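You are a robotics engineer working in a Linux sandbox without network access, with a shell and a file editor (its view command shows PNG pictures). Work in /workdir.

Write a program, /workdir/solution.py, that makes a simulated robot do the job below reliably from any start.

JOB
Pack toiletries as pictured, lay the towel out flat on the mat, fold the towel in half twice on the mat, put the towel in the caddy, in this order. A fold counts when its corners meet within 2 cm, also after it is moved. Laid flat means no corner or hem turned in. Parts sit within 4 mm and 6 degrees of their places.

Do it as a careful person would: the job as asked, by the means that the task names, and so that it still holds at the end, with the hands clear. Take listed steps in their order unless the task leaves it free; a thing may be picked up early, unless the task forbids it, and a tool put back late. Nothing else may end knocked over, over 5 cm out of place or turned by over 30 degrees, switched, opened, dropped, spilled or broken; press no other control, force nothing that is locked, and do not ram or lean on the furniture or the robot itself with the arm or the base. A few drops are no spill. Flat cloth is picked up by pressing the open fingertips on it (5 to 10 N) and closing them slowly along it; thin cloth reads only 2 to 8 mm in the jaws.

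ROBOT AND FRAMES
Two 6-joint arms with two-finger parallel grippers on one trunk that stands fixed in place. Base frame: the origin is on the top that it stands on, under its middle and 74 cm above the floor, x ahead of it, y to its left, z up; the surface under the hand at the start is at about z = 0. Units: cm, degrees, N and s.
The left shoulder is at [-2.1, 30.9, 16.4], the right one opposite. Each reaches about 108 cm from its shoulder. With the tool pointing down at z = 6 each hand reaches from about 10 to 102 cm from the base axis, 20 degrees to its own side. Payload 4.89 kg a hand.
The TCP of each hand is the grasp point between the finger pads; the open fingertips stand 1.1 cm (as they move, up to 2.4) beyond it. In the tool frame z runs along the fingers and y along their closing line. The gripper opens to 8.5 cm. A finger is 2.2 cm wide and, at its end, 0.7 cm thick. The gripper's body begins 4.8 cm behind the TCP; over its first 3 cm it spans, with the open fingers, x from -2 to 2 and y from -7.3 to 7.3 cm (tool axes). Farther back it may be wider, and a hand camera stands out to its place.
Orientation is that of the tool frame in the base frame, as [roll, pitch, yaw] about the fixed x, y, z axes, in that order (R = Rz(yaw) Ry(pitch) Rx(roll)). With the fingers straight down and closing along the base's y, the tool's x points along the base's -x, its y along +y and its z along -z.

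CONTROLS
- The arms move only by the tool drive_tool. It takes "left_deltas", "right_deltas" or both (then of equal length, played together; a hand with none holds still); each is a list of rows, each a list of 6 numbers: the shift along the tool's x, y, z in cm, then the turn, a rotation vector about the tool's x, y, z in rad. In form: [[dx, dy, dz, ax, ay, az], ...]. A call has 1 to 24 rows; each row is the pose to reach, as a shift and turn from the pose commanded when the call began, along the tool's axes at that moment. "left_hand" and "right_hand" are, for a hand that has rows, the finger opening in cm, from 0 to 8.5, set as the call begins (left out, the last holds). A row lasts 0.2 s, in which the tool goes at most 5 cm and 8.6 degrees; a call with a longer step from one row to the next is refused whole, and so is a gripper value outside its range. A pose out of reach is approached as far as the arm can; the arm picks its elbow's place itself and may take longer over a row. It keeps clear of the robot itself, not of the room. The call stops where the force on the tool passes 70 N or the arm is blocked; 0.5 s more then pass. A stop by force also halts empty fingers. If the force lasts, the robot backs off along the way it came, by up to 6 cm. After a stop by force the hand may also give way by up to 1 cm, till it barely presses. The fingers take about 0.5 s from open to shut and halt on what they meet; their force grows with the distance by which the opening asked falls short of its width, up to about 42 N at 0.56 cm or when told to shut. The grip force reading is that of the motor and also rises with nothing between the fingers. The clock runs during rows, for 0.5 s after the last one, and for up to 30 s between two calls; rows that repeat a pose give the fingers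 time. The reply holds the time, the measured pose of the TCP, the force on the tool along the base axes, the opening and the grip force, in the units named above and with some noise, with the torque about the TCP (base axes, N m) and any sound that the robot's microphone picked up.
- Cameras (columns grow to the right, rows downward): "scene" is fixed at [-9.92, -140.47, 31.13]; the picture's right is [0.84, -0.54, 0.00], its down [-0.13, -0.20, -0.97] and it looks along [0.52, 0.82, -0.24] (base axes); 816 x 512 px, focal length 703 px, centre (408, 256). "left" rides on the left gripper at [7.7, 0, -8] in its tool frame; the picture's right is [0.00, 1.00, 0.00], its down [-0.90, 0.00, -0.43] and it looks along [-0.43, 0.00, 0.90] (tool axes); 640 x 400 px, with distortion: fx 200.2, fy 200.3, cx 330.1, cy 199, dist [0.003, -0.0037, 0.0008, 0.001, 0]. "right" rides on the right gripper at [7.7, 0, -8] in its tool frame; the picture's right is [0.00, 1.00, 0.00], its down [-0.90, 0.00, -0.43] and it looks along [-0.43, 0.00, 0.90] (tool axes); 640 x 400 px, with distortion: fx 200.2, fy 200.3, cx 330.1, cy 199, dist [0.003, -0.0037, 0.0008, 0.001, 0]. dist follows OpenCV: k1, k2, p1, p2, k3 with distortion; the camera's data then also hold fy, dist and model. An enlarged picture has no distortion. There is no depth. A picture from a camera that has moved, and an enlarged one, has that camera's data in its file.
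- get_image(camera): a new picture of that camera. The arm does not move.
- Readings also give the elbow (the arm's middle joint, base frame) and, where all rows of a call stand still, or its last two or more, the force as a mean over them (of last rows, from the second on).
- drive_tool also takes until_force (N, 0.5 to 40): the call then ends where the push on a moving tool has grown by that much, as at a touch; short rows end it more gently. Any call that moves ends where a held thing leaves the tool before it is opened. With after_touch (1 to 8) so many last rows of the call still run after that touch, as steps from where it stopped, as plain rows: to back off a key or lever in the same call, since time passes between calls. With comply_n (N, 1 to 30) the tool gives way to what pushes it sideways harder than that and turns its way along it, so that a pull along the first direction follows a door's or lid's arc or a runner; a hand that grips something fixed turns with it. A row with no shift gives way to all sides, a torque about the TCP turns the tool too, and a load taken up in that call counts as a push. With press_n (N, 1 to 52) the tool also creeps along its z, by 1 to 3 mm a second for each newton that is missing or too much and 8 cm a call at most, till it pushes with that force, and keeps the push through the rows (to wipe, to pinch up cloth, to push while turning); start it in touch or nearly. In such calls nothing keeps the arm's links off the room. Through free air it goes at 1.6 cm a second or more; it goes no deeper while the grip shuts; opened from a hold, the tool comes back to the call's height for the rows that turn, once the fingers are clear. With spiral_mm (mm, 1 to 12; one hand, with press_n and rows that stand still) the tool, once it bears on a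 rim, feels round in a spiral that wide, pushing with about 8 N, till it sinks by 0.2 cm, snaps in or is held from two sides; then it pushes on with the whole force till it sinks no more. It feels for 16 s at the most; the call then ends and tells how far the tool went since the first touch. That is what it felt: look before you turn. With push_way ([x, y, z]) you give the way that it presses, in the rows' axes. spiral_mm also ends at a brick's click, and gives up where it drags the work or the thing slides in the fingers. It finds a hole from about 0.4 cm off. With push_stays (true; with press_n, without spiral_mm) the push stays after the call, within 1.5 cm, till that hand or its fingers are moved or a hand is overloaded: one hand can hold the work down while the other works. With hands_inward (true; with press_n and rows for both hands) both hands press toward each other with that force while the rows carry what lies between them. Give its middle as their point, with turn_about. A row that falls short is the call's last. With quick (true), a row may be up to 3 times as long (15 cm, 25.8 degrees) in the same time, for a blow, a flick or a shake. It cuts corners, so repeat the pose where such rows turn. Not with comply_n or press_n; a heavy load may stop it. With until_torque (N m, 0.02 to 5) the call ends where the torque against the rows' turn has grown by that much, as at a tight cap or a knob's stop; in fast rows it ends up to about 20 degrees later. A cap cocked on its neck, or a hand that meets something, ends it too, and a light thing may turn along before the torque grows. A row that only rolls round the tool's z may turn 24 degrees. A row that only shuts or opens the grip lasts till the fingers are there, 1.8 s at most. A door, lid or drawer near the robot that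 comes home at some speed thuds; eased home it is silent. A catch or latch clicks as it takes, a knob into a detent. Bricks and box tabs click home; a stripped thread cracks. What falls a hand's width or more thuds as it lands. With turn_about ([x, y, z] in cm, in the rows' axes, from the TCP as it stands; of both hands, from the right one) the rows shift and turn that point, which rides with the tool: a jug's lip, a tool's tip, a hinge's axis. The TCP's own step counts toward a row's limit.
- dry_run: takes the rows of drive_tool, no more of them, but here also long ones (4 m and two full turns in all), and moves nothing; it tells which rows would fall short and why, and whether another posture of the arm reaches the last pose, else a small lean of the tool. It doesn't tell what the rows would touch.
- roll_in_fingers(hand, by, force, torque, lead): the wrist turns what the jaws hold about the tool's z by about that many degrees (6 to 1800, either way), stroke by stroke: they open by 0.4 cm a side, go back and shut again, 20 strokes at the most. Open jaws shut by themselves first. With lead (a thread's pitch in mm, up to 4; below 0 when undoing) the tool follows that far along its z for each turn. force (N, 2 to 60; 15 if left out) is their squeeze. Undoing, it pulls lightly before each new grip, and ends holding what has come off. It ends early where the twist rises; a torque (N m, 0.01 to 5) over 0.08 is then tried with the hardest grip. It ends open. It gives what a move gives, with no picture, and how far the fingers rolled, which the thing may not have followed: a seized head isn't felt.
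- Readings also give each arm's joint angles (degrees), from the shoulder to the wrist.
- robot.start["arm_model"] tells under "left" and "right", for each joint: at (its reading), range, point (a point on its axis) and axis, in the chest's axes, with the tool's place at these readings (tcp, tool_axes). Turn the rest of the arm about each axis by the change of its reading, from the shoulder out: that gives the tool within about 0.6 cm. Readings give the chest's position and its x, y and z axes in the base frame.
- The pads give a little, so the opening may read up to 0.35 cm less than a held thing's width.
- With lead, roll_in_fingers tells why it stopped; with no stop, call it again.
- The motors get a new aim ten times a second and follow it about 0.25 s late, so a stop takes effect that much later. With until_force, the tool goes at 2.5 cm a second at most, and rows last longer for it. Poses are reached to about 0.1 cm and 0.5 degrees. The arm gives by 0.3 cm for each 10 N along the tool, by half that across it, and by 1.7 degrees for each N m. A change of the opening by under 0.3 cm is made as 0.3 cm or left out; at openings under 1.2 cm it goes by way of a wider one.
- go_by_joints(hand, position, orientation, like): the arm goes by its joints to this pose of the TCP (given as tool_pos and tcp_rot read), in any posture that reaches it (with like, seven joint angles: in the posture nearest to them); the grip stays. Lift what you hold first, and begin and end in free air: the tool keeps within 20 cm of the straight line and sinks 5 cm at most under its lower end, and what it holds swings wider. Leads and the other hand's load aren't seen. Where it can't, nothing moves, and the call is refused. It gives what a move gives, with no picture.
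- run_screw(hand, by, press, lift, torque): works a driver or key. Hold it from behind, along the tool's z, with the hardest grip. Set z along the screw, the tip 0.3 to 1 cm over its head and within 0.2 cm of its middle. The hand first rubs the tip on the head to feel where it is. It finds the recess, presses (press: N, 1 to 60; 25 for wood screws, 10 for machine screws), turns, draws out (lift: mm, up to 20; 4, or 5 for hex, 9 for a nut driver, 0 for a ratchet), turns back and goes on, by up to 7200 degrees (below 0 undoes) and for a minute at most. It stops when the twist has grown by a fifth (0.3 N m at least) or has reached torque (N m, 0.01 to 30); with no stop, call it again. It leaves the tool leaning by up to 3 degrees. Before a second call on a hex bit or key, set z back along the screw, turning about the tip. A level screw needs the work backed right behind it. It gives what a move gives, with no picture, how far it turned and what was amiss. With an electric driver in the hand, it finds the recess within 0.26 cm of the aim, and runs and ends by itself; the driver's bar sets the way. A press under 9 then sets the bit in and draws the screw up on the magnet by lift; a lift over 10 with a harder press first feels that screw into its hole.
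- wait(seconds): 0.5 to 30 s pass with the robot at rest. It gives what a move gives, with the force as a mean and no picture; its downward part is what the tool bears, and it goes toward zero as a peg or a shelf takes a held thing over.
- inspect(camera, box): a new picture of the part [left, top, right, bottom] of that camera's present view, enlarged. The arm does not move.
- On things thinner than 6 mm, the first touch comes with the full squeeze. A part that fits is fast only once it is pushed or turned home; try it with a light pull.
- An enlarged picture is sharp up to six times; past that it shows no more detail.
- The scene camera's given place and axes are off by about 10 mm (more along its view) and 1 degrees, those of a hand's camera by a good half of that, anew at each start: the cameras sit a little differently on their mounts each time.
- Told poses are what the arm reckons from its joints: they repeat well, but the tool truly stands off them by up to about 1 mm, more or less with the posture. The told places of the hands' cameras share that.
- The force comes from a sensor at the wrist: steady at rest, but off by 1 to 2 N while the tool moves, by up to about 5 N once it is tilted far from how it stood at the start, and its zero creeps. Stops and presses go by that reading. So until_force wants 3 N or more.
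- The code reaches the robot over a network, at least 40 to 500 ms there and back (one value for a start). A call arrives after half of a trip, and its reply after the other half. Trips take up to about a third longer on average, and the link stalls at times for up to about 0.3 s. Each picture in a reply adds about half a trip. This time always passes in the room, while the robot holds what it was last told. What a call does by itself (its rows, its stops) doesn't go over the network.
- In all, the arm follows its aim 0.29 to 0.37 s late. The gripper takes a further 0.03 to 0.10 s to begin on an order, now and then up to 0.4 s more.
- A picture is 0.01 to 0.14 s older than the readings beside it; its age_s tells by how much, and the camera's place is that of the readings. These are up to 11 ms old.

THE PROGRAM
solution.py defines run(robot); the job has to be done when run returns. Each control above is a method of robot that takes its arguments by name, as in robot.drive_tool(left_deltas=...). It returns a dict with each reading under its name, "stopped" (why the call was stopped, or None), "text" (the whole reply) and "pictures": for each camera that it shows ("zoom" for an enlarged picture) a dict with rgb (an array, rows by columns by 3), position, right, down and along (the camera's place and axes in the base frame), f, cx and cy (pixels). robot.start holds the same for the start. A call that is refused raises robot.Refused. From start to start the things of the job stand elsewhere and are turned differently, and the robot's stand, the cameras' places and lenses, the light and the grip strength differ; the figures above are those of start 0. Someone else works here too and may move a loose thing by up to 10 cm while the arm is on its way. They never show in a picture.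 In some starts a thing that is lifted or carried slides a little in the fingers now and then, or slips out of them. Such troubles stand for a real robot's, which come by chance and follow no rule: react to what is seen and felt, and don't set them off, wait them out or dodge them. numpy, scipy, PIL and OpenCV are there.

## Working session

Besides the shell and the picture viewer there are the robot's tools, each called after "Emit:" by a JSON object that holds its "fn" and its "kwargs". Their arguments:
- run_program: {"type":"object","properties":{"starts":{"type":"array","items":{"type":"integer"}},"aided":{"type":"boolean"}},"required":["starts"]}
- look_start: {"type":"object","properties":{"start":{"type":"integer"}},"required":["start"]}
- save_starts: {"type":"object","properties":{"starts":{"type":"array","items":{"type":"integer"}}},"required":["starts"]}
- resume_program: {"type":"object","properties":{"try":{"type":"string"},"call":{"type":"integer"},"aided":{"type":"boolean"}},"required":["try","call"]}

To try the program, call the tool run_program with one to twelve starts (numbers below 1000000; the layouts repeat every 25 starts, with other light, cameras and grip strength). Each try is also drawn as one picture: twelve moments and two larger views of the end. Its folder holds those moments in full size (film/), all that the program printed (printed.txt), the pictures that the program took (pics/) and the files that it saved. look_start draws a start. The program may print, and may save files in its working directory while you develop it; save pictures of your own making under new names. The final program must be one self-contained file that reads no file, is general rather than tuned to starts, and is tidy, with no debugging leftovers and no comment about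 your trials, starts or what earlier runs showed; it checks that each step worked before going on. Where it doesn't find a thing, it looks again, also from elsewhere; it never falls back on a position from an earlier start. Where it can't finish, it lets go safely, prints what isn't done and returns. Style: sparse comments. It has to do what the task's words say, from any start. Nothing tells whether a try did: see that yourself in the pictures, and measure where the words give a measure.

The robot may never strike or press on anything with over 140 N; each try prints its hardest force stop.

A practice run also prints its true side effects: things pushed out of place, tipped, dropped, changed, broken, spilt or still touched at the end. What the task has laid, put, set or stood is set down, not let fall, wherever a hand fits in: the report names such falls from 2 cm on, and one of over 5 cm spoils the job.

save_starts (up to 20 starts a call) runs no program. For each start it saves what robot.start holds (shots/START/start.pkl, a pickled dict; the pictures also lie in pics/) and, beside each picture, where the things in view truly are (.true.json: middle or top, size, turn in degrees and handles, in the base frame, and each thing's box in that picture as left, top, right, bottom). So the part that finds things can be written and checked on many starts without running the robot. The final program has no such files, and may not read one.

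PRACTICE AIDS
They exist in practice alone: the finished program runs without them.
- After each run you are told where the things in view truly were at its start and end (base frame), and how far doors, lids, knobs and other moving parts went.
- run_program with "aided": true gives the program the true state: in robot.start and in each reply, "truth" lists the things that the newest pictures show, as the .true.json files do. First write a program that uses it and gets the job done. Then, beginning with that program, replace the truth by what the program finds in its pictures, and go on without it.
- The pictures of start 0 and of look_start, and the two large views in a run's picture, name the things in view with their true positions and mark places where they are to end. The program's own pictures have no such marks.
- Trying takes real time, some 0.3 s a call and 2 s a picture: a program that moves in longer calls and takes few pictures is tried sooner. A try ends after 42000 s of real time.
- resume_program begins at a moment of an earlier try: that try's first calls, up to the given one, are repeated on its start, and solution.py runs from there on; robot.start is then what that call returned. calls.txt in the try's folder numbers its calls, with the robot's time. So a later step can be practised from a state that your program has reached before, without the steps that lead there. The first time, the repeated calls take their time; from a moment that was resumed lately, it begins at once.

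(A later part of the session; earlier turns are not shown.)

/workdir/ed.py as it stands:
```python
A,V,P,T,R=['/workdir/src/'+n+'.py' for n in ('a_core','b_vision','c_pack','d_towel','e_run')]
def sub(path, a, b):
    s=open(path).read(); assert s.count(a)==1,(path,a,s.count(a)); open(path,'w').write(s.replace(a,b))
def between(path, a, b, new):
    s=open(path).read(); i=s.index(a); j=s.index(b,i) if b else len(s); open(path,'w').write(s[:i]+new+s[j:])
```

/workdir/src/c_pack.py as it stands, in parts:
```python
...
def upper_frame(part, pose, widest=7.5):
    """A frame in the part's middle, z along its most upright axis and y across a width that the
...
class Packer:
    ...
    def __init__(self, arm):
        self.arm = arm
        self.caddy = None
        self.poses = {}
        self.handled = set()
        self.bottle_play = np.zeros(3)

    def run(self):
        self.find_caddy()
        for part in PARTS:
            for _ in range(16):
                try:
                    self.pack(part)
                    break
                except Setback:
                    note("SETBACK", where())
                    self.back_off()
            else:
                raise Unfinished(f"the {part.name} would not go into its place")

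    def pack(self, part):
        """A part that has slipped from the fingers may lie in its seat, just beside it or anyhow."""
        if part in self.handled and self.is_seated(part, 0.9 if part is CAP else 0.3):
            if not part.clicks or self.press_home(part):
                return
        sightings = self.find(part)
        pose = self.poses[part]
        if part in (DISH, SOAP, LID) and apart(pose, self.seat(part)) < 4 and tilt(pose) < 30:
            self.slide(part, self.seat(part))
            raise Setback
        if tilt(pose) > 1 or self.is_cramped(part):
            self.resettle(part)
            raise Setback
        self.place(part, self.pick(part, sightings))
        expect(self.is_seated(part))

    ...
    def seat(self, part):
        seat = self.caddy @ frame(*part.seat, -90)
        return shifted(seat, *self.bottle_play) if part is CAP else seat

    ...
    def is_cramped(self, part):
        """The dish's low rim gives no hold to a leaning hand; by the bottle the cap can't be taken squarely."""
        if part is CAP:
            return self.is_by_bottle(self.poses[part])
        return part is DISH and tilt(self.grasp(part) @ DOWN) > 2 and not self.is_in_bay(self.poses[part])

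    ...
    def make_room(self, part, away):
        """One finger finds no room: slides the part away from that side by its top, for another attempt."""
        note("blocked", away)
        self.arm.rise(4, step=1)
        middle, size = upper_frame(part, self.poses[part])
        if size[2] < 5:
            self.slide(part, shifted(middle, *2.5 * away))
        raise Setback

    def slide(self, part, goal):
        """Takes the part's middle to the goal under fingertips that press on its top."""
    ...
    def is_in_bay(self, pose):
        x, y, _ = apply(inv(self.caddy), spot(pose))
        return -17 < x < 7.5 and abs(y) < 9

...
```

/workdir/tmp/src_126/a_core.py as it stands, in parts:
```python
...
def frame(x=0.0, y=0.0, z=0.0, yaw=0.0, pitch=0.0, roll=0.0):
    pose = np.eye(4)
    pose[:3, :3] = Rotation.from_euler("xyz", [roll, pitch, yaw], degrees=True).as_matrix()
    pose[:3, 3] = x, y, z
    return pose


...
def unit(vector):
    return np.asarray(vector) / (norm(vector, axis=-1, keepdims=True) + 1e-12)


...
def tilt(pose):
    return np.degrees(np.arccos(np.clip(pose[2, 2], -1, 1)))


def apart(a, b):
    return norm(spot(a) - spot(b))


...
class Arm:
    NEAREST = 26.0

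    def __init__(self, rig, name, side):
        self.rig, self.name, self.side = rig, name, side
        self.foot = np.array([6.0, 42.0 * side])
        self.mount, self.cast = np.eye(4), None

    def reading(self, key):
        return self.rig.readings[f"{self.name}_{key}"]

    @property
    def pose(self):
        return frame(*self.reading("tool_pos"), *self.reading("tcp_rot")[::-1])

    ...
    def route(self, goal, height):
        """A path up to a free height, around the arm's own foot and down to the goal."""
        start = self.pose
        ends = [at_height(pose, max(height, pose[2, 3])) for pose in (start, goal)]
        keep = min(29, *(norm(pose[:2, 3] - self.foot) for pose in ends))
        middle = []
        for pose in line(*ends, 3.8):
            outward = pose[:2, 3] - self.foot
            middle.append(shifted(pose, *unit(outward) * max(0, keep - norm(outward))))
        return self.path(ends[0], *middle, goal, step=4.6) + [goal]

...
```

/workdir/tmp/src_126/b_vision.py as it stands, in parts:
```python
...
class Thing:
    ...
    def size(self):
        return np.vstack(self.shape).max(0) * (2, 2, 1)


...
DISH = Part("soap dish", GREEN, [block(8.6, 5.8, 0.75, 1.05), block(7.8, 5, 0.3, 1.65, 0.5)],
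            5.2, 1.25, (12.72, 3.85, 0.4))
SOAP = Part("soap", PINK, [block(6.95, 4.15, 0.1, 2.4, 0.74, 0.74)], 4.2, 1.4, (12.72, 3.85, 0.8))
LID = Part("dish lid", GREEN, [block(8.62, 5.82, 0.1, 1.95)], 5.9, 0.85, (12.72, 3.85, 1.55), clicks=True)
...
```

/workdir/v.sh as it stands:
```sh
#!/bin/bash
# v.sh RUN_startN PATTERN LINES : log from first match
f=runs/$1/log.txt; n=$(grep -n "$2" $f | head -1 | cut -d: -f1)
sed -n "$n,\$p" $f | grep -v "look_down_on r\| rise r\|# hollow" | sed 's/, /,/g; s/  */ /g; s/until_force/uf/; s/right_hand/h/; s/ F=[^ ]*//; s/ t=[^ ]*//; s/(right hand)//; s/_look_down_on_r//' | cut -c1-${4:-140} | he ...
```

```bash
cd /workdir && python3 s2.py 127; ./v.sh 127_start323 "TAG .soap" 70 170
```

```text
34: [soap k0.50] SB@42:_drop [dish lid k0.25] SB@77:_drop SB@91:pack STOP@129 SB@129:carry [shampoo cap k0.53] SB@165:_drop SB@179:pack STOP@196 SB@196:place
307: [soap k0.51] SB@44:_drop SB@60:pack SB@76:pack SB@93:make_room [dish lid k0.20] SB@128:_drop SB@143:make_room [shampoo cap k0.87] SB@200:_drop SB@217:make_room SB@234:make_room SB@251:make_room SB@268:make_room SB@285:make_room SB@300:make_room SB@316:pack SB@332:pack SB@348:pack SB@364:pack SB@380:pack SB@396:pack SB@412:pack SB@428:pack
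313: [soap k0.30] SB@42:_drop SB@57:make_room SB@84:pick [dish lid k0.39] SB@100:_drop SB@114:pack [shampoo cap k0.66] SB@166:_drop SB@181:make_room SB@195:pack
323: [soap k0.54] SB@43:_drop SB@54:pack SB@65:pack SB@76:pack SB@87:pack SB@98:pack SB@109:pack SB@120:pack SB@131:pack SB@142:pack SB@153:pack SB@164:pack SB@175:pack SB@186:pack SB@197:pack SB@208:pack # UNFINISHED the soap would not go into its place
508: [soap k0.37] SB@42:_drop [dish lid k0.35] SB@77:_drop REACH@86 SB@92:make_room REACH@101 REACH@102 SB@107:make_room REACH@118 SB@124:make_room REACH@135 REACH@136 SB@141:make_room SB@157:pack [shampoo cap k0.94] SB@209:_drop SB@223:pack SB@239:pack SB@255:pack SB@271:pack SB@287:pack SB@303:pack
519: [soap k0.29] SB@44:_drop SB@59:make_room [dish lid k0.19] SB@94:_drop SB@109:make_room [shampoo cap k0.40] SB@166:_drop SB@182:pack SB@198:pack SB@214:pack SB@230:pack
520: [soap k0.27] SB@42:_drop SB@57:make_room [dish lid k0.34] SB@92:_drop SB@106:pack [shampoo cap k0.73] SB@158:_drop SB@174:pack
521: [soap k0.17] SB@42:_drop SB@57:make_room [dish lid k0.15] SB@92:_drop SB@107:make_room [shampoo cap k0.51] SB@159:_drop SB@175:pack SB@191:pack STOP@204 SB@204:carry
 # TAG [soap k0.54]
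43 _drop r p=[44.17,-40.12,8.07] r=[-180.0,0.1,89.2] o=4.99 g=0.1 {'h': 5.0} 
 = pink soap [47.4,-40.0,3.1] -129.0 20
 # SETBACK _drop:raise Setback
w046
 # seated soap [-1.74 -0.79 0. ] [ 0. 0. -38.93] 0.85 0.95 [ 35.96 -42.97 0. -1.17]
w048
w050
 # upright soap [ 47.35 -40.16 1.47 57.75] 0.77
 # agree 0.92
 # slide [ 47.35 -40.16 2.67 -122.25] 0.00 [ 48.76 -39.38 0.8 -91.17]
51 slide r p=[47.35,-40.17,14.51] r=[-180.0,-0.1,147.6] o=2.53 g=0.2 {'h': 2.5} 
52 slide r p=[47.33,-40.12,8.17] r=[-179.9,0.3,148.1] o=2.49 g=0.1 {'uf': 6} 
53 slide r p=[47.36,-40.13,7.4] r=[-179.8,0.3,148.1] o=2.49 g=0.0 {'uf': 4} STOP row 4 : touch 
54 slide r p=[49.06,-39.16,6.74] r=[179.8,0.1,178.9] o=2.53 g=0.1 {'press_n': 3} 
 # SETBACK pack:raise Setback
w057
 # seated soap [-1.74 -0.79 0. ] [ 0. 0. -39.08] 0.86 0.91 [ 35.98 -42.98 0. -1.16]
w059
w061
 # upright soap [ 47.43 -39.93 2.29 50.41] 0.68
 # agree 0.88
 # slide [ 47.43 -39.93 3.49 -129.59] 0.00 [ 48.77 -39.38 0.8 -91.16]
62 slide r p=[47.42,-39.98,14.46] r=[-179.8,0.1,140.3] o=2.53 g=0.1 {'h': 2.5} 
63 slide r p=[47.43,-39.91,9.09] r=[179.7,0.2,140.3] o=2.53 g=0.1 {'uf': 6} 
64 slide r p=[47.45,-39.9,7.4] r=[179.8,0.1,140.3] o=2.49 g=0.0 {'uf': 4} STOP row 7 : touch 
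65 slide r p=[49.06,-39.21,6.93] r=[179.9,-0.4,178.7] o=2.53 g=0.1 {'press_n': 3} 
 # SETBACK pack:raise Setback
w068
 # seated soap [-1.73 -0.79 0. ] [ 0. 0. -39.11] 0.86 0.91 [ 35.99 -42.97 0. -1.18]
w070
w072
 # upright soap [ 47.41 -39.92 2.29 50.32] 0.68
 # agree 0.89
 # slide [ 47.41 -39.92 3.49 -129.68] 0.00 [ 48.78 -39.38 0.8 -91.18]
73 slide r p=[47.41,-39.95,14.52] r=[-179.9,-0.1,140.2] o=2.53 g=0.1 {'h': 2.5} 
74 slide r p=[47.44,-39.97,9.0] r=[-179.9,-0.1,140.1] o=2.49 g=0.0 {'uf': 6} 
75 slide r p=[47.42,-39.96,7.39] r=[-179.8,-0.1,140.1] o=2.53 g=0.1 {'uf': 4} STOP row 6 : touch 
76 slide r p=[49.02,-39.3,6.95] r=[-179.9,-0.2,179.1] o=2.53 g=0.0 {'press_n': 3} 
 # SETBACK pack:raise Setback
w079
 # seated soap [-1.73 -0.79 0. ] [ 0. 0. -39.19] 0.85 0.92 [ 35.98 -42.97 0. -1.17]
w081
w083
 # upright soap [ 47.42 -39.91 2.27 50.39] 0.67
 # agree 0.88
 # slide [ 47.42 -39.91 3.47 -129.61] 0.00 [ 48.78 -39.38 0.8 -91.17]
84 slide r p=[47.41,-39.93,14.52] r=[-179.8,-0.2,140.3] o=2.53 g=0.2 {'h': 2.5} 
85 slide r p=[47.41,-39.92,8.98] r=[179.8,0.3,140.2] o=2.49 g=0.0 {'uf': 6} 
86 slide r p=[47.43,-39.94,7.43] r=[179.9,0.3,140.2] o=2.49 g=0.1 {'uf': 4} STOP row 6 : touch 
87 slide r p=[49.12,-39.23,6.94] r=[179.8,-0.2,178.8] o=2.53 g=0.0 {'press_n': 3} 
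 # SETBACK pack:raise Setback
w090
 # seated soap [-1.73 -0.79 0. ] [ 0. 0. -39.14] 0.85 0.88 [ 35.97 -42.98 0. -1.17]
w092
w094
 # upright soap [ 47.43 -39.92 2.28 50.34] 0.76
 # agree 0.88
 # slide [ 47.43 -39.92 3.48 -129.66] 0.00 [ 48.77 -39.39 0.8 -91.17]
95 slide r p=[47.43,-39.86,14.49] r=[179.9,-0.2,140.8] o=2.49 g=0.1 {'h': 2.5} 
96 slide r p=[47.49,-39.94,9.0] r=[-179.9,0.3,140.3] o=2.49 g=0.1 {'uf': 6} 
97 slide r p=[47.51,-39.94,7.4] r=[-179.9,0.2,140.3] o=2.49 g=0.1 {'uf': 4} STOP row 7 : touch 
98 slide r p=[49.13,-39.31,6.92] r=[179.8,0.4,178.7] o=2.49 g=0.1 {'press_n': 3} 
 # SETBACK pack:raise Setback
w101
 # seated soap [-1.73 -0.79 0. ] [ 0. 0. -39.14] 0.85 0.95 [ 35.99 -42.98 0. -1.18]
w103
w105
 # upright soap [ 47.43 -39.9 2.32 50.19] 0.70
 # agree 0.88
```

```bash
cd /workdir && ./v.sh 127_start508 "TAG .dish lid" 75 170
```

```text
 # TAG [dish lid k0.35]
77 _drop r p=[37.06,-59.67,7.15] r=[179.9,-0.1,85.6] o=6.79 g=0.1 {'h': 6.7} 
 = soap dish lid [36.6,-59.5,2.9] -94.0 32
 # SETBACK _drop:raise Setback
w080
 # seated dish lid [ 0.28 -0.26 0. ] [0. 0. 0.4] 0.81 2.65 [ 30.59 -61.79 0. -4.49]
w082
w084
 # upright dish lid [ 36.49 -59.56 1.58 84.68] 2.91
 # other [ 36.96 -59.59 1.99 85.5 ] 30.13 0.26
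 # agree 0.95
 # resettle dish lid [ 36.47 -59.56 2.83 -94.5 ] [8.62 5.82 1.95] 0 [ 31.32 -58.84 1.37 -94.49]
85 resettle r p=[35.7,-59.58,14.51] r=[149.9,0.1,85.8] o=7.88 g=0.1 {'h': 7.8} 
86 grip r p=[35.76,-59.53,8.46] r=[149.9,0.1,85.8] o=7.88 g=0.0 {'uf': 6} ["right hand out of reach,approached as far as the arm can: row 2 (row 2: the arm would meet the
87 grip r p=[35.98,-59.53,8.17] r=[150.0,0.1,85.8] o=7.88 g=0.1 {'press_n': 6} 
 # blocked [-0.86 0.07]
 # slide [ 36.47 -59.56 2.83 -94.5 ] 30.13 [ 34.32 -59.39 2.83 -94.5 ]
89 slide r p=[36.01,-59.56,14.58] r=[179.6,0.0,175.1] o=4.09 g=0.0 {'h': 4.1} 
90 slide r p=[35.9,-59.54,7.8] r=[-179.7,-0.1,175.6] o=4.09 g=0.1 {'uf': 6} 
91 slide r p=[35.92,-59.55,6.59] r=[-179.8,-0.1,175.6] o=4.09 g=0.8 {'uf': 4} STOP row 5 : touch 
92 slide r p=[33.52,-59.34,5.82] r=[-179.7,-0.1,175.6] o=4.09 g=0.0 {'press_n': 3} 
 # SETBACK make_room:raise Setback
w095
 # seated dish lid [ 0.29 -0.24 0. ] [0. 0. 0.36] 0.80 2.67 [ 30.6 -61.8 0. -4.48]
w097
w099
 # upright dish lid [ 36.57 -59.52 1.25 85.67] 2.57
 # other [ 36.97 -59.57 2.02 -94.54] 30.56 0.19
 # agree 0.96
 # resettle dish lid [ 36.48 -59.53 2.86 -94.54] [8.62 5.82 1.95] 0 [ 31.34 -58.85 1.37 -94.48]
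100 resettle r p=[35.85,-59.46,14.5] r=[149.5,0.0,85.8] o=7.88 g=0.0 {'h': 7.8} 
101 grip r p=[35.78,-59.45,8.8] r=[149.6,-0.1,85.3] o=7.88 g=0.1 {'uf': 6} ["right hand out of reach,approached as far as the arm can: row 2 (row 2: the arm would meet th
102 grip r p=[35.82,-59.53,8.61] r=[149.6,-0.1,85.3] o=7.88 g=0.1 {'press_n': 6} ["right hand out of reach,approached as far as the arm can: row 3 (row 3: the arm would m
 # blocked [ 0.86 -0.07]
 # slide [ 36.48 -59.53 2.86 -94.54] 30.56 [ 38.62 -59.7 2.86 -94.54]
104 slide r p=[35.99,-59.5,14.56] r=[179.9,0.5,175.5] o=4.09 g=0.1 {'h': 4.1} 
105 slide r p=[35.97,-59.48,7.78] r=[-179.9,0.1,175.5] o=4.09 g=0.0 {'uf': 6} 
106 slide r p=[35.99,-59.51,6.64] r=[180.0,0.1,175.5] o=4.09 g=0.6 {'uf': 4} STOP row 5 : touch 
107 slide r p=[38.35,-59.67,6.73] r=[-179.9,0.0,175.5] o=4.09 g=0.3 {'press_n': 3} 
 = caddy [32.9,-61.9,1.6] -95.0 0
 = soap dish [46.0,-59.2,1.3] -95.0 0
 = pink soap [46.2,-59.2,2.0] -95.0 0
 = soap dish lid [38.7,-59.7,2.9] -95.0 33
 # SETBACK make_room:raise Setback
w110
 # seated dish lid [ 0.09 -0.22 0. ] [0. 0. 0.16] 0.22 3.83 [ 32.69 -61.89 0. -5.13]
w112
w114
 # upright dish lid [ 38.56 -59.71 1.92 84.86] 2.47
 # other [ 39.09 -59.75 2.06 -95.52] 31.78 1.93
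 # agree 0.79
w116
 # upright dish lid [ 38.62 -59.72 1.68 84.99] 2.66
 # other [ 39.11 -59.77 1.98 -95.09] 30.48 0.24
 # agree 0.96
 # resettle dish lid [ 38.61 -59.72 2.82 -95.09] [8.62 5.82 1.95] 0 [ 33.46 -58.94 1.37 -95.13]
117 resettle r p=[37.82,-59.69,14.51] r=[149.5,0.1,84.6] o=7.88 g=0.1 {'h': 7.8} 
118 grip r p=[37.91,-59.65,6.42] r=[149.6,0.0,85.2] o=7.88 g=0.0 {'uf': 6} ["right hand out of reach,approached as far as the arm can: row 3 (row 3: the arm would meet th
119 grip r p=[38.01,-59.63,6.18] r=[149.6,0.0,85.1] o=7.88 g=0.1 {'press_n': 6} 
 # blocked [-0.86 0.08]
 # slide [ 38.61 -59.72 2.82 -95.09] 30.48 [ 36.47 -59.53 2.82 -95.09]
121 slide r p=[38.12,-59.73,14.5] r=[179.7,0.0,174.8] o=4.09 g=0.0 {'h': 4.1} 
122 slide r p=[38.12,-59.7,7.76] r=[180.0,0.3,174.7] o=4.09 g=0.0 {'uf': 6} 
123 slide r p=[38.12,-59.73,6.65] r=[-179.9,0.2,174.7] o=4.09 g=0.4 {'uf': 4} STOP row 5 : touch 
124 slide r p=[35.65,-59.5,5.74] r=[-179.9,0.2,174.7] o=4.09 g=0.0 {'press_n': 3} 
 # SETBACK make_room:raise Setback
w127
 # seated dish lid [ 0.28 -0.22 0. ] [0. 0. 0.13] 0.80 2.76 [ 32.72 -61.91 0. -5.14]
w129
w131
 # upright dish lid [ 38.69 -59.71 1.64 84.51] 2.73
 # other [ 39.12 -59.74 2.08 -95.78] 31.70 2.01
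 # agree 0.80
w133
 # upright dish lid [ 38.71 -59.71 1.34 85. ] 2.61
```

```bash
cd /workdir && ./v.sh 127_start307 "TAG .shampoo cap" 330 150 | grep -v "^w\|seated\|agree\| slide r\| carry r" | head -150
```

```text
 # TAG [shampoo cap k0.87]
200 _drop r p=[47.8,-48.12,13.78] r=[-179.8,0.2,90.7] o=3.4 g=0.1 {'h': 3.4} 
 = shampoo cap [38.4,-51.5,1.7] -170.0 90
 # SETBACK _drop:raise Setback
 # upright shampoo cap [ 38.38 -51.74 0.43 96.52] 1.54
 # other [ 38.24 -50.83 1.53 -80.51] 93.12 0.62
 # upright shampoo cap [ 38.33 -51.82 0.31 87.08] 2.05
 # other [ 38.49 -52.43 1.45 99.76] 88.28 1.26
 # resettle shampoo cap [ 38.37 -51.61 1.49 -80.44] [1.58 2.54 2.54] 0 [ 36.73 -40.54 1.67 -89.26]
210 resettle r p=[38.31,-51.59,14.51] r=[179.8,0.3,99.7] o=4.61 g=0.0 {'h': 4.5} 
211 grip r p=[38.31,-51.61,5.33] r=[-179.7,0.0,99.7] o=4.61 g=0.0 {'uf': 6} STOP row 4 : touch 
212 grip r p=[38.32,-51.61,5.31] r=[-179.6,0.0,99.7] o=4.61 g=1.1 {'press_n': 6} 
 # blocked [0.99 0.17]
 # slide [ 38.37 -51.61 1.49 -80.44] 0.00 [ 40.83 -51.19 1.49 -80.44]
 = shampoo cap [39.8,-51.2,1.7] -170.0 90
 # SETBACK make_room:raise Setback
 = shampoo cap [38.5,-51.4,1.7] -170.0 90
 # upright shampoo cap [ 38.52 -51.53 0.44 100.68] 2.09
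 # other [ 38.67 -52.25 1.47 101.38] 87.20 0.65
 # upright shampoo cap [ 38.49 -51.48 0.51 111.48] 2.67
 # other [ 38.37 -50.77 1.71 -78.39] 73.11 1.19
 # resettle shampoo cap [ 38.52 -51.48 1.5 -78.64] [1.58 2.54 2.54] 0 [ 36.74 -40.53 1.67 -89.27]
227 resettle r p=[38.53,-51.48,14.49] r=[180.0,0.1,101.4] o=4.52 g=0.2 {'h': 4.5} 
228 grip r p=[38.52,-51.56,5.35] r=[-179.9,0.1,101.4] o=4.52 g=0.0 {'uf': 6} STOP row 4 : touch 
229 grip r p=[38.53,-51.56,5.34] r=[-179.9,0.2,101.3] o=4.52 g=0.2 {'press_n': 6} 
 # blocked [-0.98 -0.2 ]
 # slide [ 38.52 -51.48 1.5 -78.64] 0.00 [ 36.06 -51.97 1.5 -78.64]
 = shampoo cap [38.6,-51.4,1.7] -170.0 90
 = shampoo cap [37.2,-51.7,1.7] 8.0 90
 # SETBACK make_room:raise Setback
 = pink soap [49.0,-39.6,2.0] 91.0 180
 = shampoo cap [37.2,-51.7,1.7] 9.0 90
 # upright shampoo cap [ 37.15 -51.74 0.41 -4.9 ] 2.71
 # other [ 37.05 -50.97 1.75 59.86] 78.06 1.07
 # upright shampoo cap [ 37.19 -51.78 0.39 7.68] 2.09
 # other [ 37.05 -50.88 1.62 132.54] 94.91 0.70
 # resettle shampoo cap [ 37.15 -51.66 1.55 -82.25] [1.58 2.54 2.54] 0 [ 36.74 -40.54 1.67 -89.23]
244 resettle r p=[37.11,-51.7,14.5] r=[-180.0,0.3,97.7] o=4.55 g=0.1 {'h': 4.5} 
245 grip r p=[37.17,-51.59,5.36] r=[179.9,-0.2,97.7] o=4.55 g=0.1 {'uf': 6} STOP row 4 : touch 
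246 grip r p=[37.18,-51.59,5.34] r=[180.0,-0.1,97.6] o=4.55 g=0.5 {'press_n': 6} 
 # blocked [0.99 0.13]
 # slide [ 37.15 -51.66 1.55 -82.25] 0.00 [ 39.63 -51.33 1.55 -82.25]
 = shampoo cap [37.2,-51.7,1.7] 8.0 90
 = pink soap [49.0,-39.5,2.0] 91.0 180
 = shampoo cap [38.6,-51.4,1.7] -168.0 90
 # SETBACK make_room:raise Setback
 = shampoo cap [38.6,-51.4,1.7] -169.0 90
 # upright shampoo cap [ 38.61 -51.49 0.44 10.47] 2.01
 # other [ 38.76 -52.21 1.39 102.39] 86.93 0.55
 # upright shampoo cap [ 38.57 -51.44 0.46 -5.06] 2.60
 # other [ 38.42 -50.66 1.59 -77.84] 92.36 1.19
 # resettle shampoo cap [ 38.6 -51.44 1.44 -77.72] [1.58 2.54 2.54] 0 [ 36.74 -40.54 1.67 -89.25]
261 resettle r p=[38.61,-51.45,14.52] r=[179.9,0.1,102.4] o=4.48 g=0.0 {'h': 4.5} 
262 grip r p=[38.61,-51.49,5.36] r=[180.0,0.2,102.3] o=4.48 g=0.1 {'uf': 6} STOP row 4 : touch 
 = pink soap [49.0,-39.6,2.0] 91.0 180
263 grip r p=[38.61,-51.49,5.35] r=[-179.9,0.2,102.3] o=4.52 g=0.9 {'press_n': 6} 
 # blocked [0.98 0.21]
 # slide [ 38.6 -51.44 1.44 -77.72] 0.00 [ 41.04 -50.91 1.44 -77.72]
 = shampoo cap [38.6,-51.4,1.7] -168.0 90
 = shampoo cap [40.0,-51.0,1.7] -165.0 90
 # SETBACK make_room:raise Setback
 = shampoo cap [39.9,-51.0,1.7] -166.0 90
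 # upright shampoo cap [ 39.9 -51.11 0.52 10.24] 1.99
 # other [ 39.67 -50.28 1.65 -100.79] 95.22 0.69
 # upright shampoo cap [ 39.87 -51.09 0.49 112.12] 2.63
 # other [ 39.71 -50.36 1.71 -70.45] 78.48 1.09
 # resettle shampoo cap [ 39.87 -51.04 1.58 -75.17] [1.58 2.54 2.54] 0 [ 36.75 -40.53 1.67 -89.27]
278 resettle r p=[39.84,-50.92,14.49] r=[-179.9,-0.1,104.8] o=4.52 g=0.0 {'h': 4.5} 
279 grip r p=[39.91,-51.11,5.35] r=[-179.8,-0.1,104.8] o=4.52 g=0.0 {'uf': 6} STOP row 4 : touch 
280 grip r p=[39.92,-51.11,5.33] r=[-179.7,0.0,104.7] o=4.52 g=0.5 {'press_n': 6} 
 # blocked [0.97 0.26]
 # slide [ 39.87 -51.04 1.58 -75.17] 0.00 [ 42.28 -50.4 1.58 -75.17]
 = shampoo cap [40.1,-51.0,1.7] -166.0 90
 = shampoo cap [41.4,-50.7,1.7] -166.0 90
 # SETBACK make_room:raise Setback
 = shampoo cap [42.1,-50.5,1.7] 14.0 90
 # upright shampoo cap [ 42.12 -50.58 0.39 12.18] 2.08
 # other [ 42.31 -51.29 1.43 120.35] 88.12 0.63
 # upright shampoo cap [ 42.08 -50.54 0.4 22.96] 2.79
 # other [ 41.93 -49.84 1.56 -74.07] 72.92 1.37
 # resettle shampoo cap [ 42.11 -50.52 1.46 -75.41] [1.58 2.54 2.54] 0 [ 36.73 -40.53 1.67 -89.25]
295 resettle r p=[42.13,-50.5,14.51] r=[-179.8,0.1,104.7] o=4.55 g=0.0 {'h': 4.5} 
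 # blocked [-0.97 -0.25]
 # slide [ 42.11 -50.52 1.46 -75.41] 0.00 [ 39.69 -51.15 1.46 -75.41]
 = shampoo cap [42.0,-50.5,1.7] 14.0 90
 = shampoo cap [40.7,-50.9,1.7] -165.0 90
 # SETBACK make_room:raise Setback
 = shampoo cap [40.6,-50.9,1.7] -165.0 90
 # upright shampoo cap [ 40.65 -51.06 0.43 102.96] 1.99
 # other [ 40.77 -51.67 1.59 102.63] 85.09 0.72
 # upright shampoo cap [ 40.59 -51.03 0.35 98.59] 2.71
 # other [ 40.46 -50.22 1.79 11.29] 78.44 1.20
 # resettle shampoo cap [ 40.57 -50.91 1.65 -75.45] [1.58 2.54 2.54] 0 [ 36.76 -40.55 1.67 -89.25]
310 resettle r p=[40.61,-50.91,14.53] r=[179.9,0.3,104.9] o=4.48 g=0.1 {'h': 4.5} 
311 grip r p=[40.56,-50.92,3.34] r=[-180.0,0.3,104.3] o=4.48 g=0.0 {'uf': 6} 
312 grip r p=[40.56,-50.92,3.35] r=[-179.6,-0.1,104.3] o=2.56 g=26.5 {'h': 1.8} 
 = shampoo cap [40.6,-50.9,1.7] -166.0 90
 = shampoo cap [36.8,-40.6,3.2] -180.0 90
314 put_down r p=[36.73,-40.54,3.35] r=[-179.9,-0.2,90.5] o=2.56 g=25.8 {'uf': 4} STOP row 6 : touch 
 = travel shampoo [49.2,-49.2,5.1] -89.0 0
 = shampoo cap [36.8,-40.5,1.7] -180.0 90
315 put_down r p=[36.72,-40.54,3.34] r=[-179.9,-0.2,90.5] o=4.16 g=0.0 {'h': 4.2} 
 = shampoo cap [36.7,-40.5,1.7] -180.0 90
316 resettle r p=[36.66,-40.58,8.36] r=[-179.9,-0.2,90.5] o=4.16 g=0.0 
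 # SETBACK pack:raise Setback
 # upright shampoo cap [ 36.74 -40.56 0.53 -179.63] 2.74
 # other [ 36.75 -39.85 1.69 25.01] 75.43 1.20
 # upright shampoo cap [ 36.74 -40.63 0.39 -88.98] 2.32
 # other [ 36.73 -41.35 1.53 127.62] 87.83 0.69
 # resettle shampoo cap [ 36.73 -40.56 1.56 -89.94] [1.58 2.54 2.54] 52 [ 36.86 -48.54 1.19 -89.25]
326 resettle r p=[36.72,-42.13,14.55] r=[-179.9,-52.2,90.1] o=4.55 g=0.1 {'h': 4.5} 
327 grip r p=[36.71,-42.04,3.01] r=[-179.9,-52.2,90.1] o=4.55 g=0.1 {'uf': 6} 
328 grip r p=[36.71,-42.04,3.0] r=[179.8,-52.1,90.1] o=2.56 g=30.5 {'h': 1.8} 
 = shampoo cap [36.8,-40.5,1.7] 180.0 90
 = shampoo cap [36.8,-48.7,1.7] 168.0 91
330 put_down r p=[36.84,-47.02,4.57] r=[179.7,38.1,90.7] o=2.2 g=0.1 {'uf': 4} STOP row 2 : touch 
 = shampoo cap [36.8,-48.9,1.7] 157.0 90
331 put_down r p=[36.8,-47.1,4.49] r=[179.7,38.0,90.7] o=3.8 g=0.0 {'h': 3.8} 
 = caddy [36.4,-43.7,1.6] -89.0 0
 = shampoo cap [36.7,-48.9,1.7] 157.0 90
332 resettle r p=[36.81,-43.97,8.45] r=[179.6,38.0,90.7] o=3.8 g=0.1 
 # SETBACK pack:raise Setback
 # upright shampoo cap [ 36.58 -48.99 0.48 -115.75] 2.12
 # other [ 36.93 -48.2 1.55 -113.05] 91.29 0.70
 # upright shampoo cap [ 36.63 -48.93 0.39 -111.08] 2.78
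 # other [ 36.91 -48.33 1.4 -117.81] 72.63 1.12
 # resettle shampoo cap [ 36.63 -48.93 1.54 -112.91] [1.58 2.54 2.54] 0 [ 36.78 -40.59 1.67 -89.13]
342 resettle r p=[36.64,-48.94,14.48] r=[-179.7,0.4,66.8] o=4.61 g=0.0 {'h': 4.5} 
343 grip r p=[36.63,-48.95,3.21] r=[179.9,-0.1,67.4] o=4.61 g=0.0 {'uf': 6} 
344 grip r p=[36.63,-48.95,3.21] r=[179.9,-0.1,67.4] o=2.56 g=26.9 {'h': 1.8} 
 = shampoo cap [36.9,-40.6,3.4] -180.0 90
346 put_down r p=[36.81,-40.61,3.19] r=[179.8,-0.1,90.8] o=2.56 g=26.7 {'uf': 4} STOP row 7 : touch 
 = shampoo cap [36.9,-40.6,1.7] -179.0 90
347 put_down r p=[36.8,-40.61,3.18] r=[179.8,-0.1,90.8] o=4.16 g=0.0 {'h': 4.2} 
 = shampoo cap [37.0,-40.6,1.7] -179.0 90
348 resettle r p=[36.86,-40.62,8.2] r=[179.8,-0.1,90.8] o=4.16 g=0.1 
 # SETBACK pack:raise Setback
 # upright shampoo cap [ 36.93 -40.59 0.45 179.7 ] 2.72
 # other [ 36.93 -39.86 1.67 -24.39] 75.24 1.18
 # upright shampoo cap [ 36.94 -40.62 0.43 -97.5 ] 2.37
 # other [ 36.91 -41.35 1.54 -109.44] 87.57 0.80
 # resettle shampoo cap [ 36.9 -40.56 1.58 -89.1 ] [1.58 2.54 2.54] 52 [ 36.89 -48.59 1.19 -89.14]
358 resettle r p=[36.9,-42.16,14.58] r=[179.7,-51.7,91.1] o=4.55 g=0.1 {'h': 4.5} 
359 grip r p=[36.91,-41.95,3.03] r=[-179.6,-52.1,90.5] o=4.55 g=0.1 {'uf': 6} 
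360 grip r p=[36.91,-41.96,3.03] r=[-179.5,-52.2,90.5] o=2.59 g=34.5 {'h': 1.8} 
 = shampoo cap [36.9,-40.6,1.7] -179.0 90
 = shampoo cap [36.9,-48.4,3.0] 122.0 180
362 put_down r p=[36.85,-47.1,2.97] r=[179.4,37.5,90.2] o=2.59 g=34.3 {'uf': 4} STOP row 6 : touch 
 = soap dish [49.0,-39.6,1.2] -89.0 0
 = travel shampoo [49.2,-49.2,5.0] -89.0 0
```

```bash
cd /workdir && cat > tmp/e.py <<'EOF'
from ed import *
sub(P, """        if part in (DISH, SOAP, LID) and apart(pose, self.seat(part)) < 4 and tilt(pose) < 30:
            self.slide(part, self.seat(part))
            raise Setback
        if tilt(pose) > 1 or self.is_cramped(part):""",
"""        by_seat = part in (DISH, SOAP, LID) and apart(pose, self.seat(part)) < 4
        self.near_misses = self.near_misses + 1 if by_seat else 0
        if self.near_misses % 3 and tilt(pose) < 30:
            self.slide(part, self.seat(part))
            raise Setback
        if by_seat or tilt(pose) > 1 or self.is_cramped(part):""")
sub(P, '''        """A part that has slipped from the fingers may lie in its seat, just beside it or anyhow."""''',
'''        """A part that has slipped may lie anyhow; just by its seat it is slid in, or lifted out if that fails twice."""''')
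sub(P, """        self.bottle_play = np.zeros(3)

""", """        self.near_misses = 0
        self.bottle_play = np.zeros(3)

""")
sub(P, "for _ in range(16):", "for _ in range(20):")
sub(P, """        middle, size = upper_frame(part, self.poses[part])
        if size[2] < 5:""", """        middle, size = upper_frame(part, self.poses[part])
        if self.is_in_bay(middle):
            away = unit((self.caddy - middle)[:2, 3])
        if size[2] < 5:""")
sub(A, """        outward = pose[:2, 3] - self.foot
        lean = np.clip(3 * (self.NEAREST - norm(outward)), 0, 30)""",
"""        wrist = pose @ frame(z=-self.HAND_LENGTH) if tilt(pose) > 135 else pose
        outward = wrist[:2, 3] - self.foot
        lean = np.clip(3 * (self.NEAREST - norm(outward)), 0, 30)""")
sub(A, "    NEAREST = 26.0\n", "    NEAREST = 26.0\n    HAND_LENGTH = 26.0\n")
EOF
PYTHONPATH=. python3 tmp/e.py; grep -n "within_reach" src/*.py; awk 'length>120' src/[a-e]*.py | grep -v note
```

```text
src/a_core.py:232:    def within_reach(self, pose):
src/c_pack.py:240:        return self.arm.within_reach(tips) @ frame(z=-tip_reach(part.grip_width))
src/c_pack.py:309:        top = arm.within_reach(top) @ frame(z=-tip_reach(opening))
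src/c_pack.py:326:        stops[1:] = map(arm.within_reach, stops[1:])
src/c_pack.py:357:        grasp = (grasp if lean else arm.within_reach(grasp)) @ frame(z=-tip_reach(size[1]))
src/c_pack.py:379:            expect(arm.move(arm.within_reach(shifted(self.poses[part], z=above)) @ inv(held), step=1.6))
src/d_towel.py:240:        return arm.within_reach(self.towel.base @ tool(*point, -turn * arm.side)) @ frame(z=-tip_reach(opening))
src/d_towel.py:415:            arm.travel(arm.within_reach(place @ tool(0, 1, 19, 90)), opening=7.5)
src/d_towel.py:475:        arm.move(arm.within_reach(lower_tip(crease, 2.7, 3.8, 10)), step=1)
src/d_towel.py:482:        return arm.move(*(arm.within_reach(lower_tip(pose, 12, 8.5, max(0, lean - 2 * row)))
```

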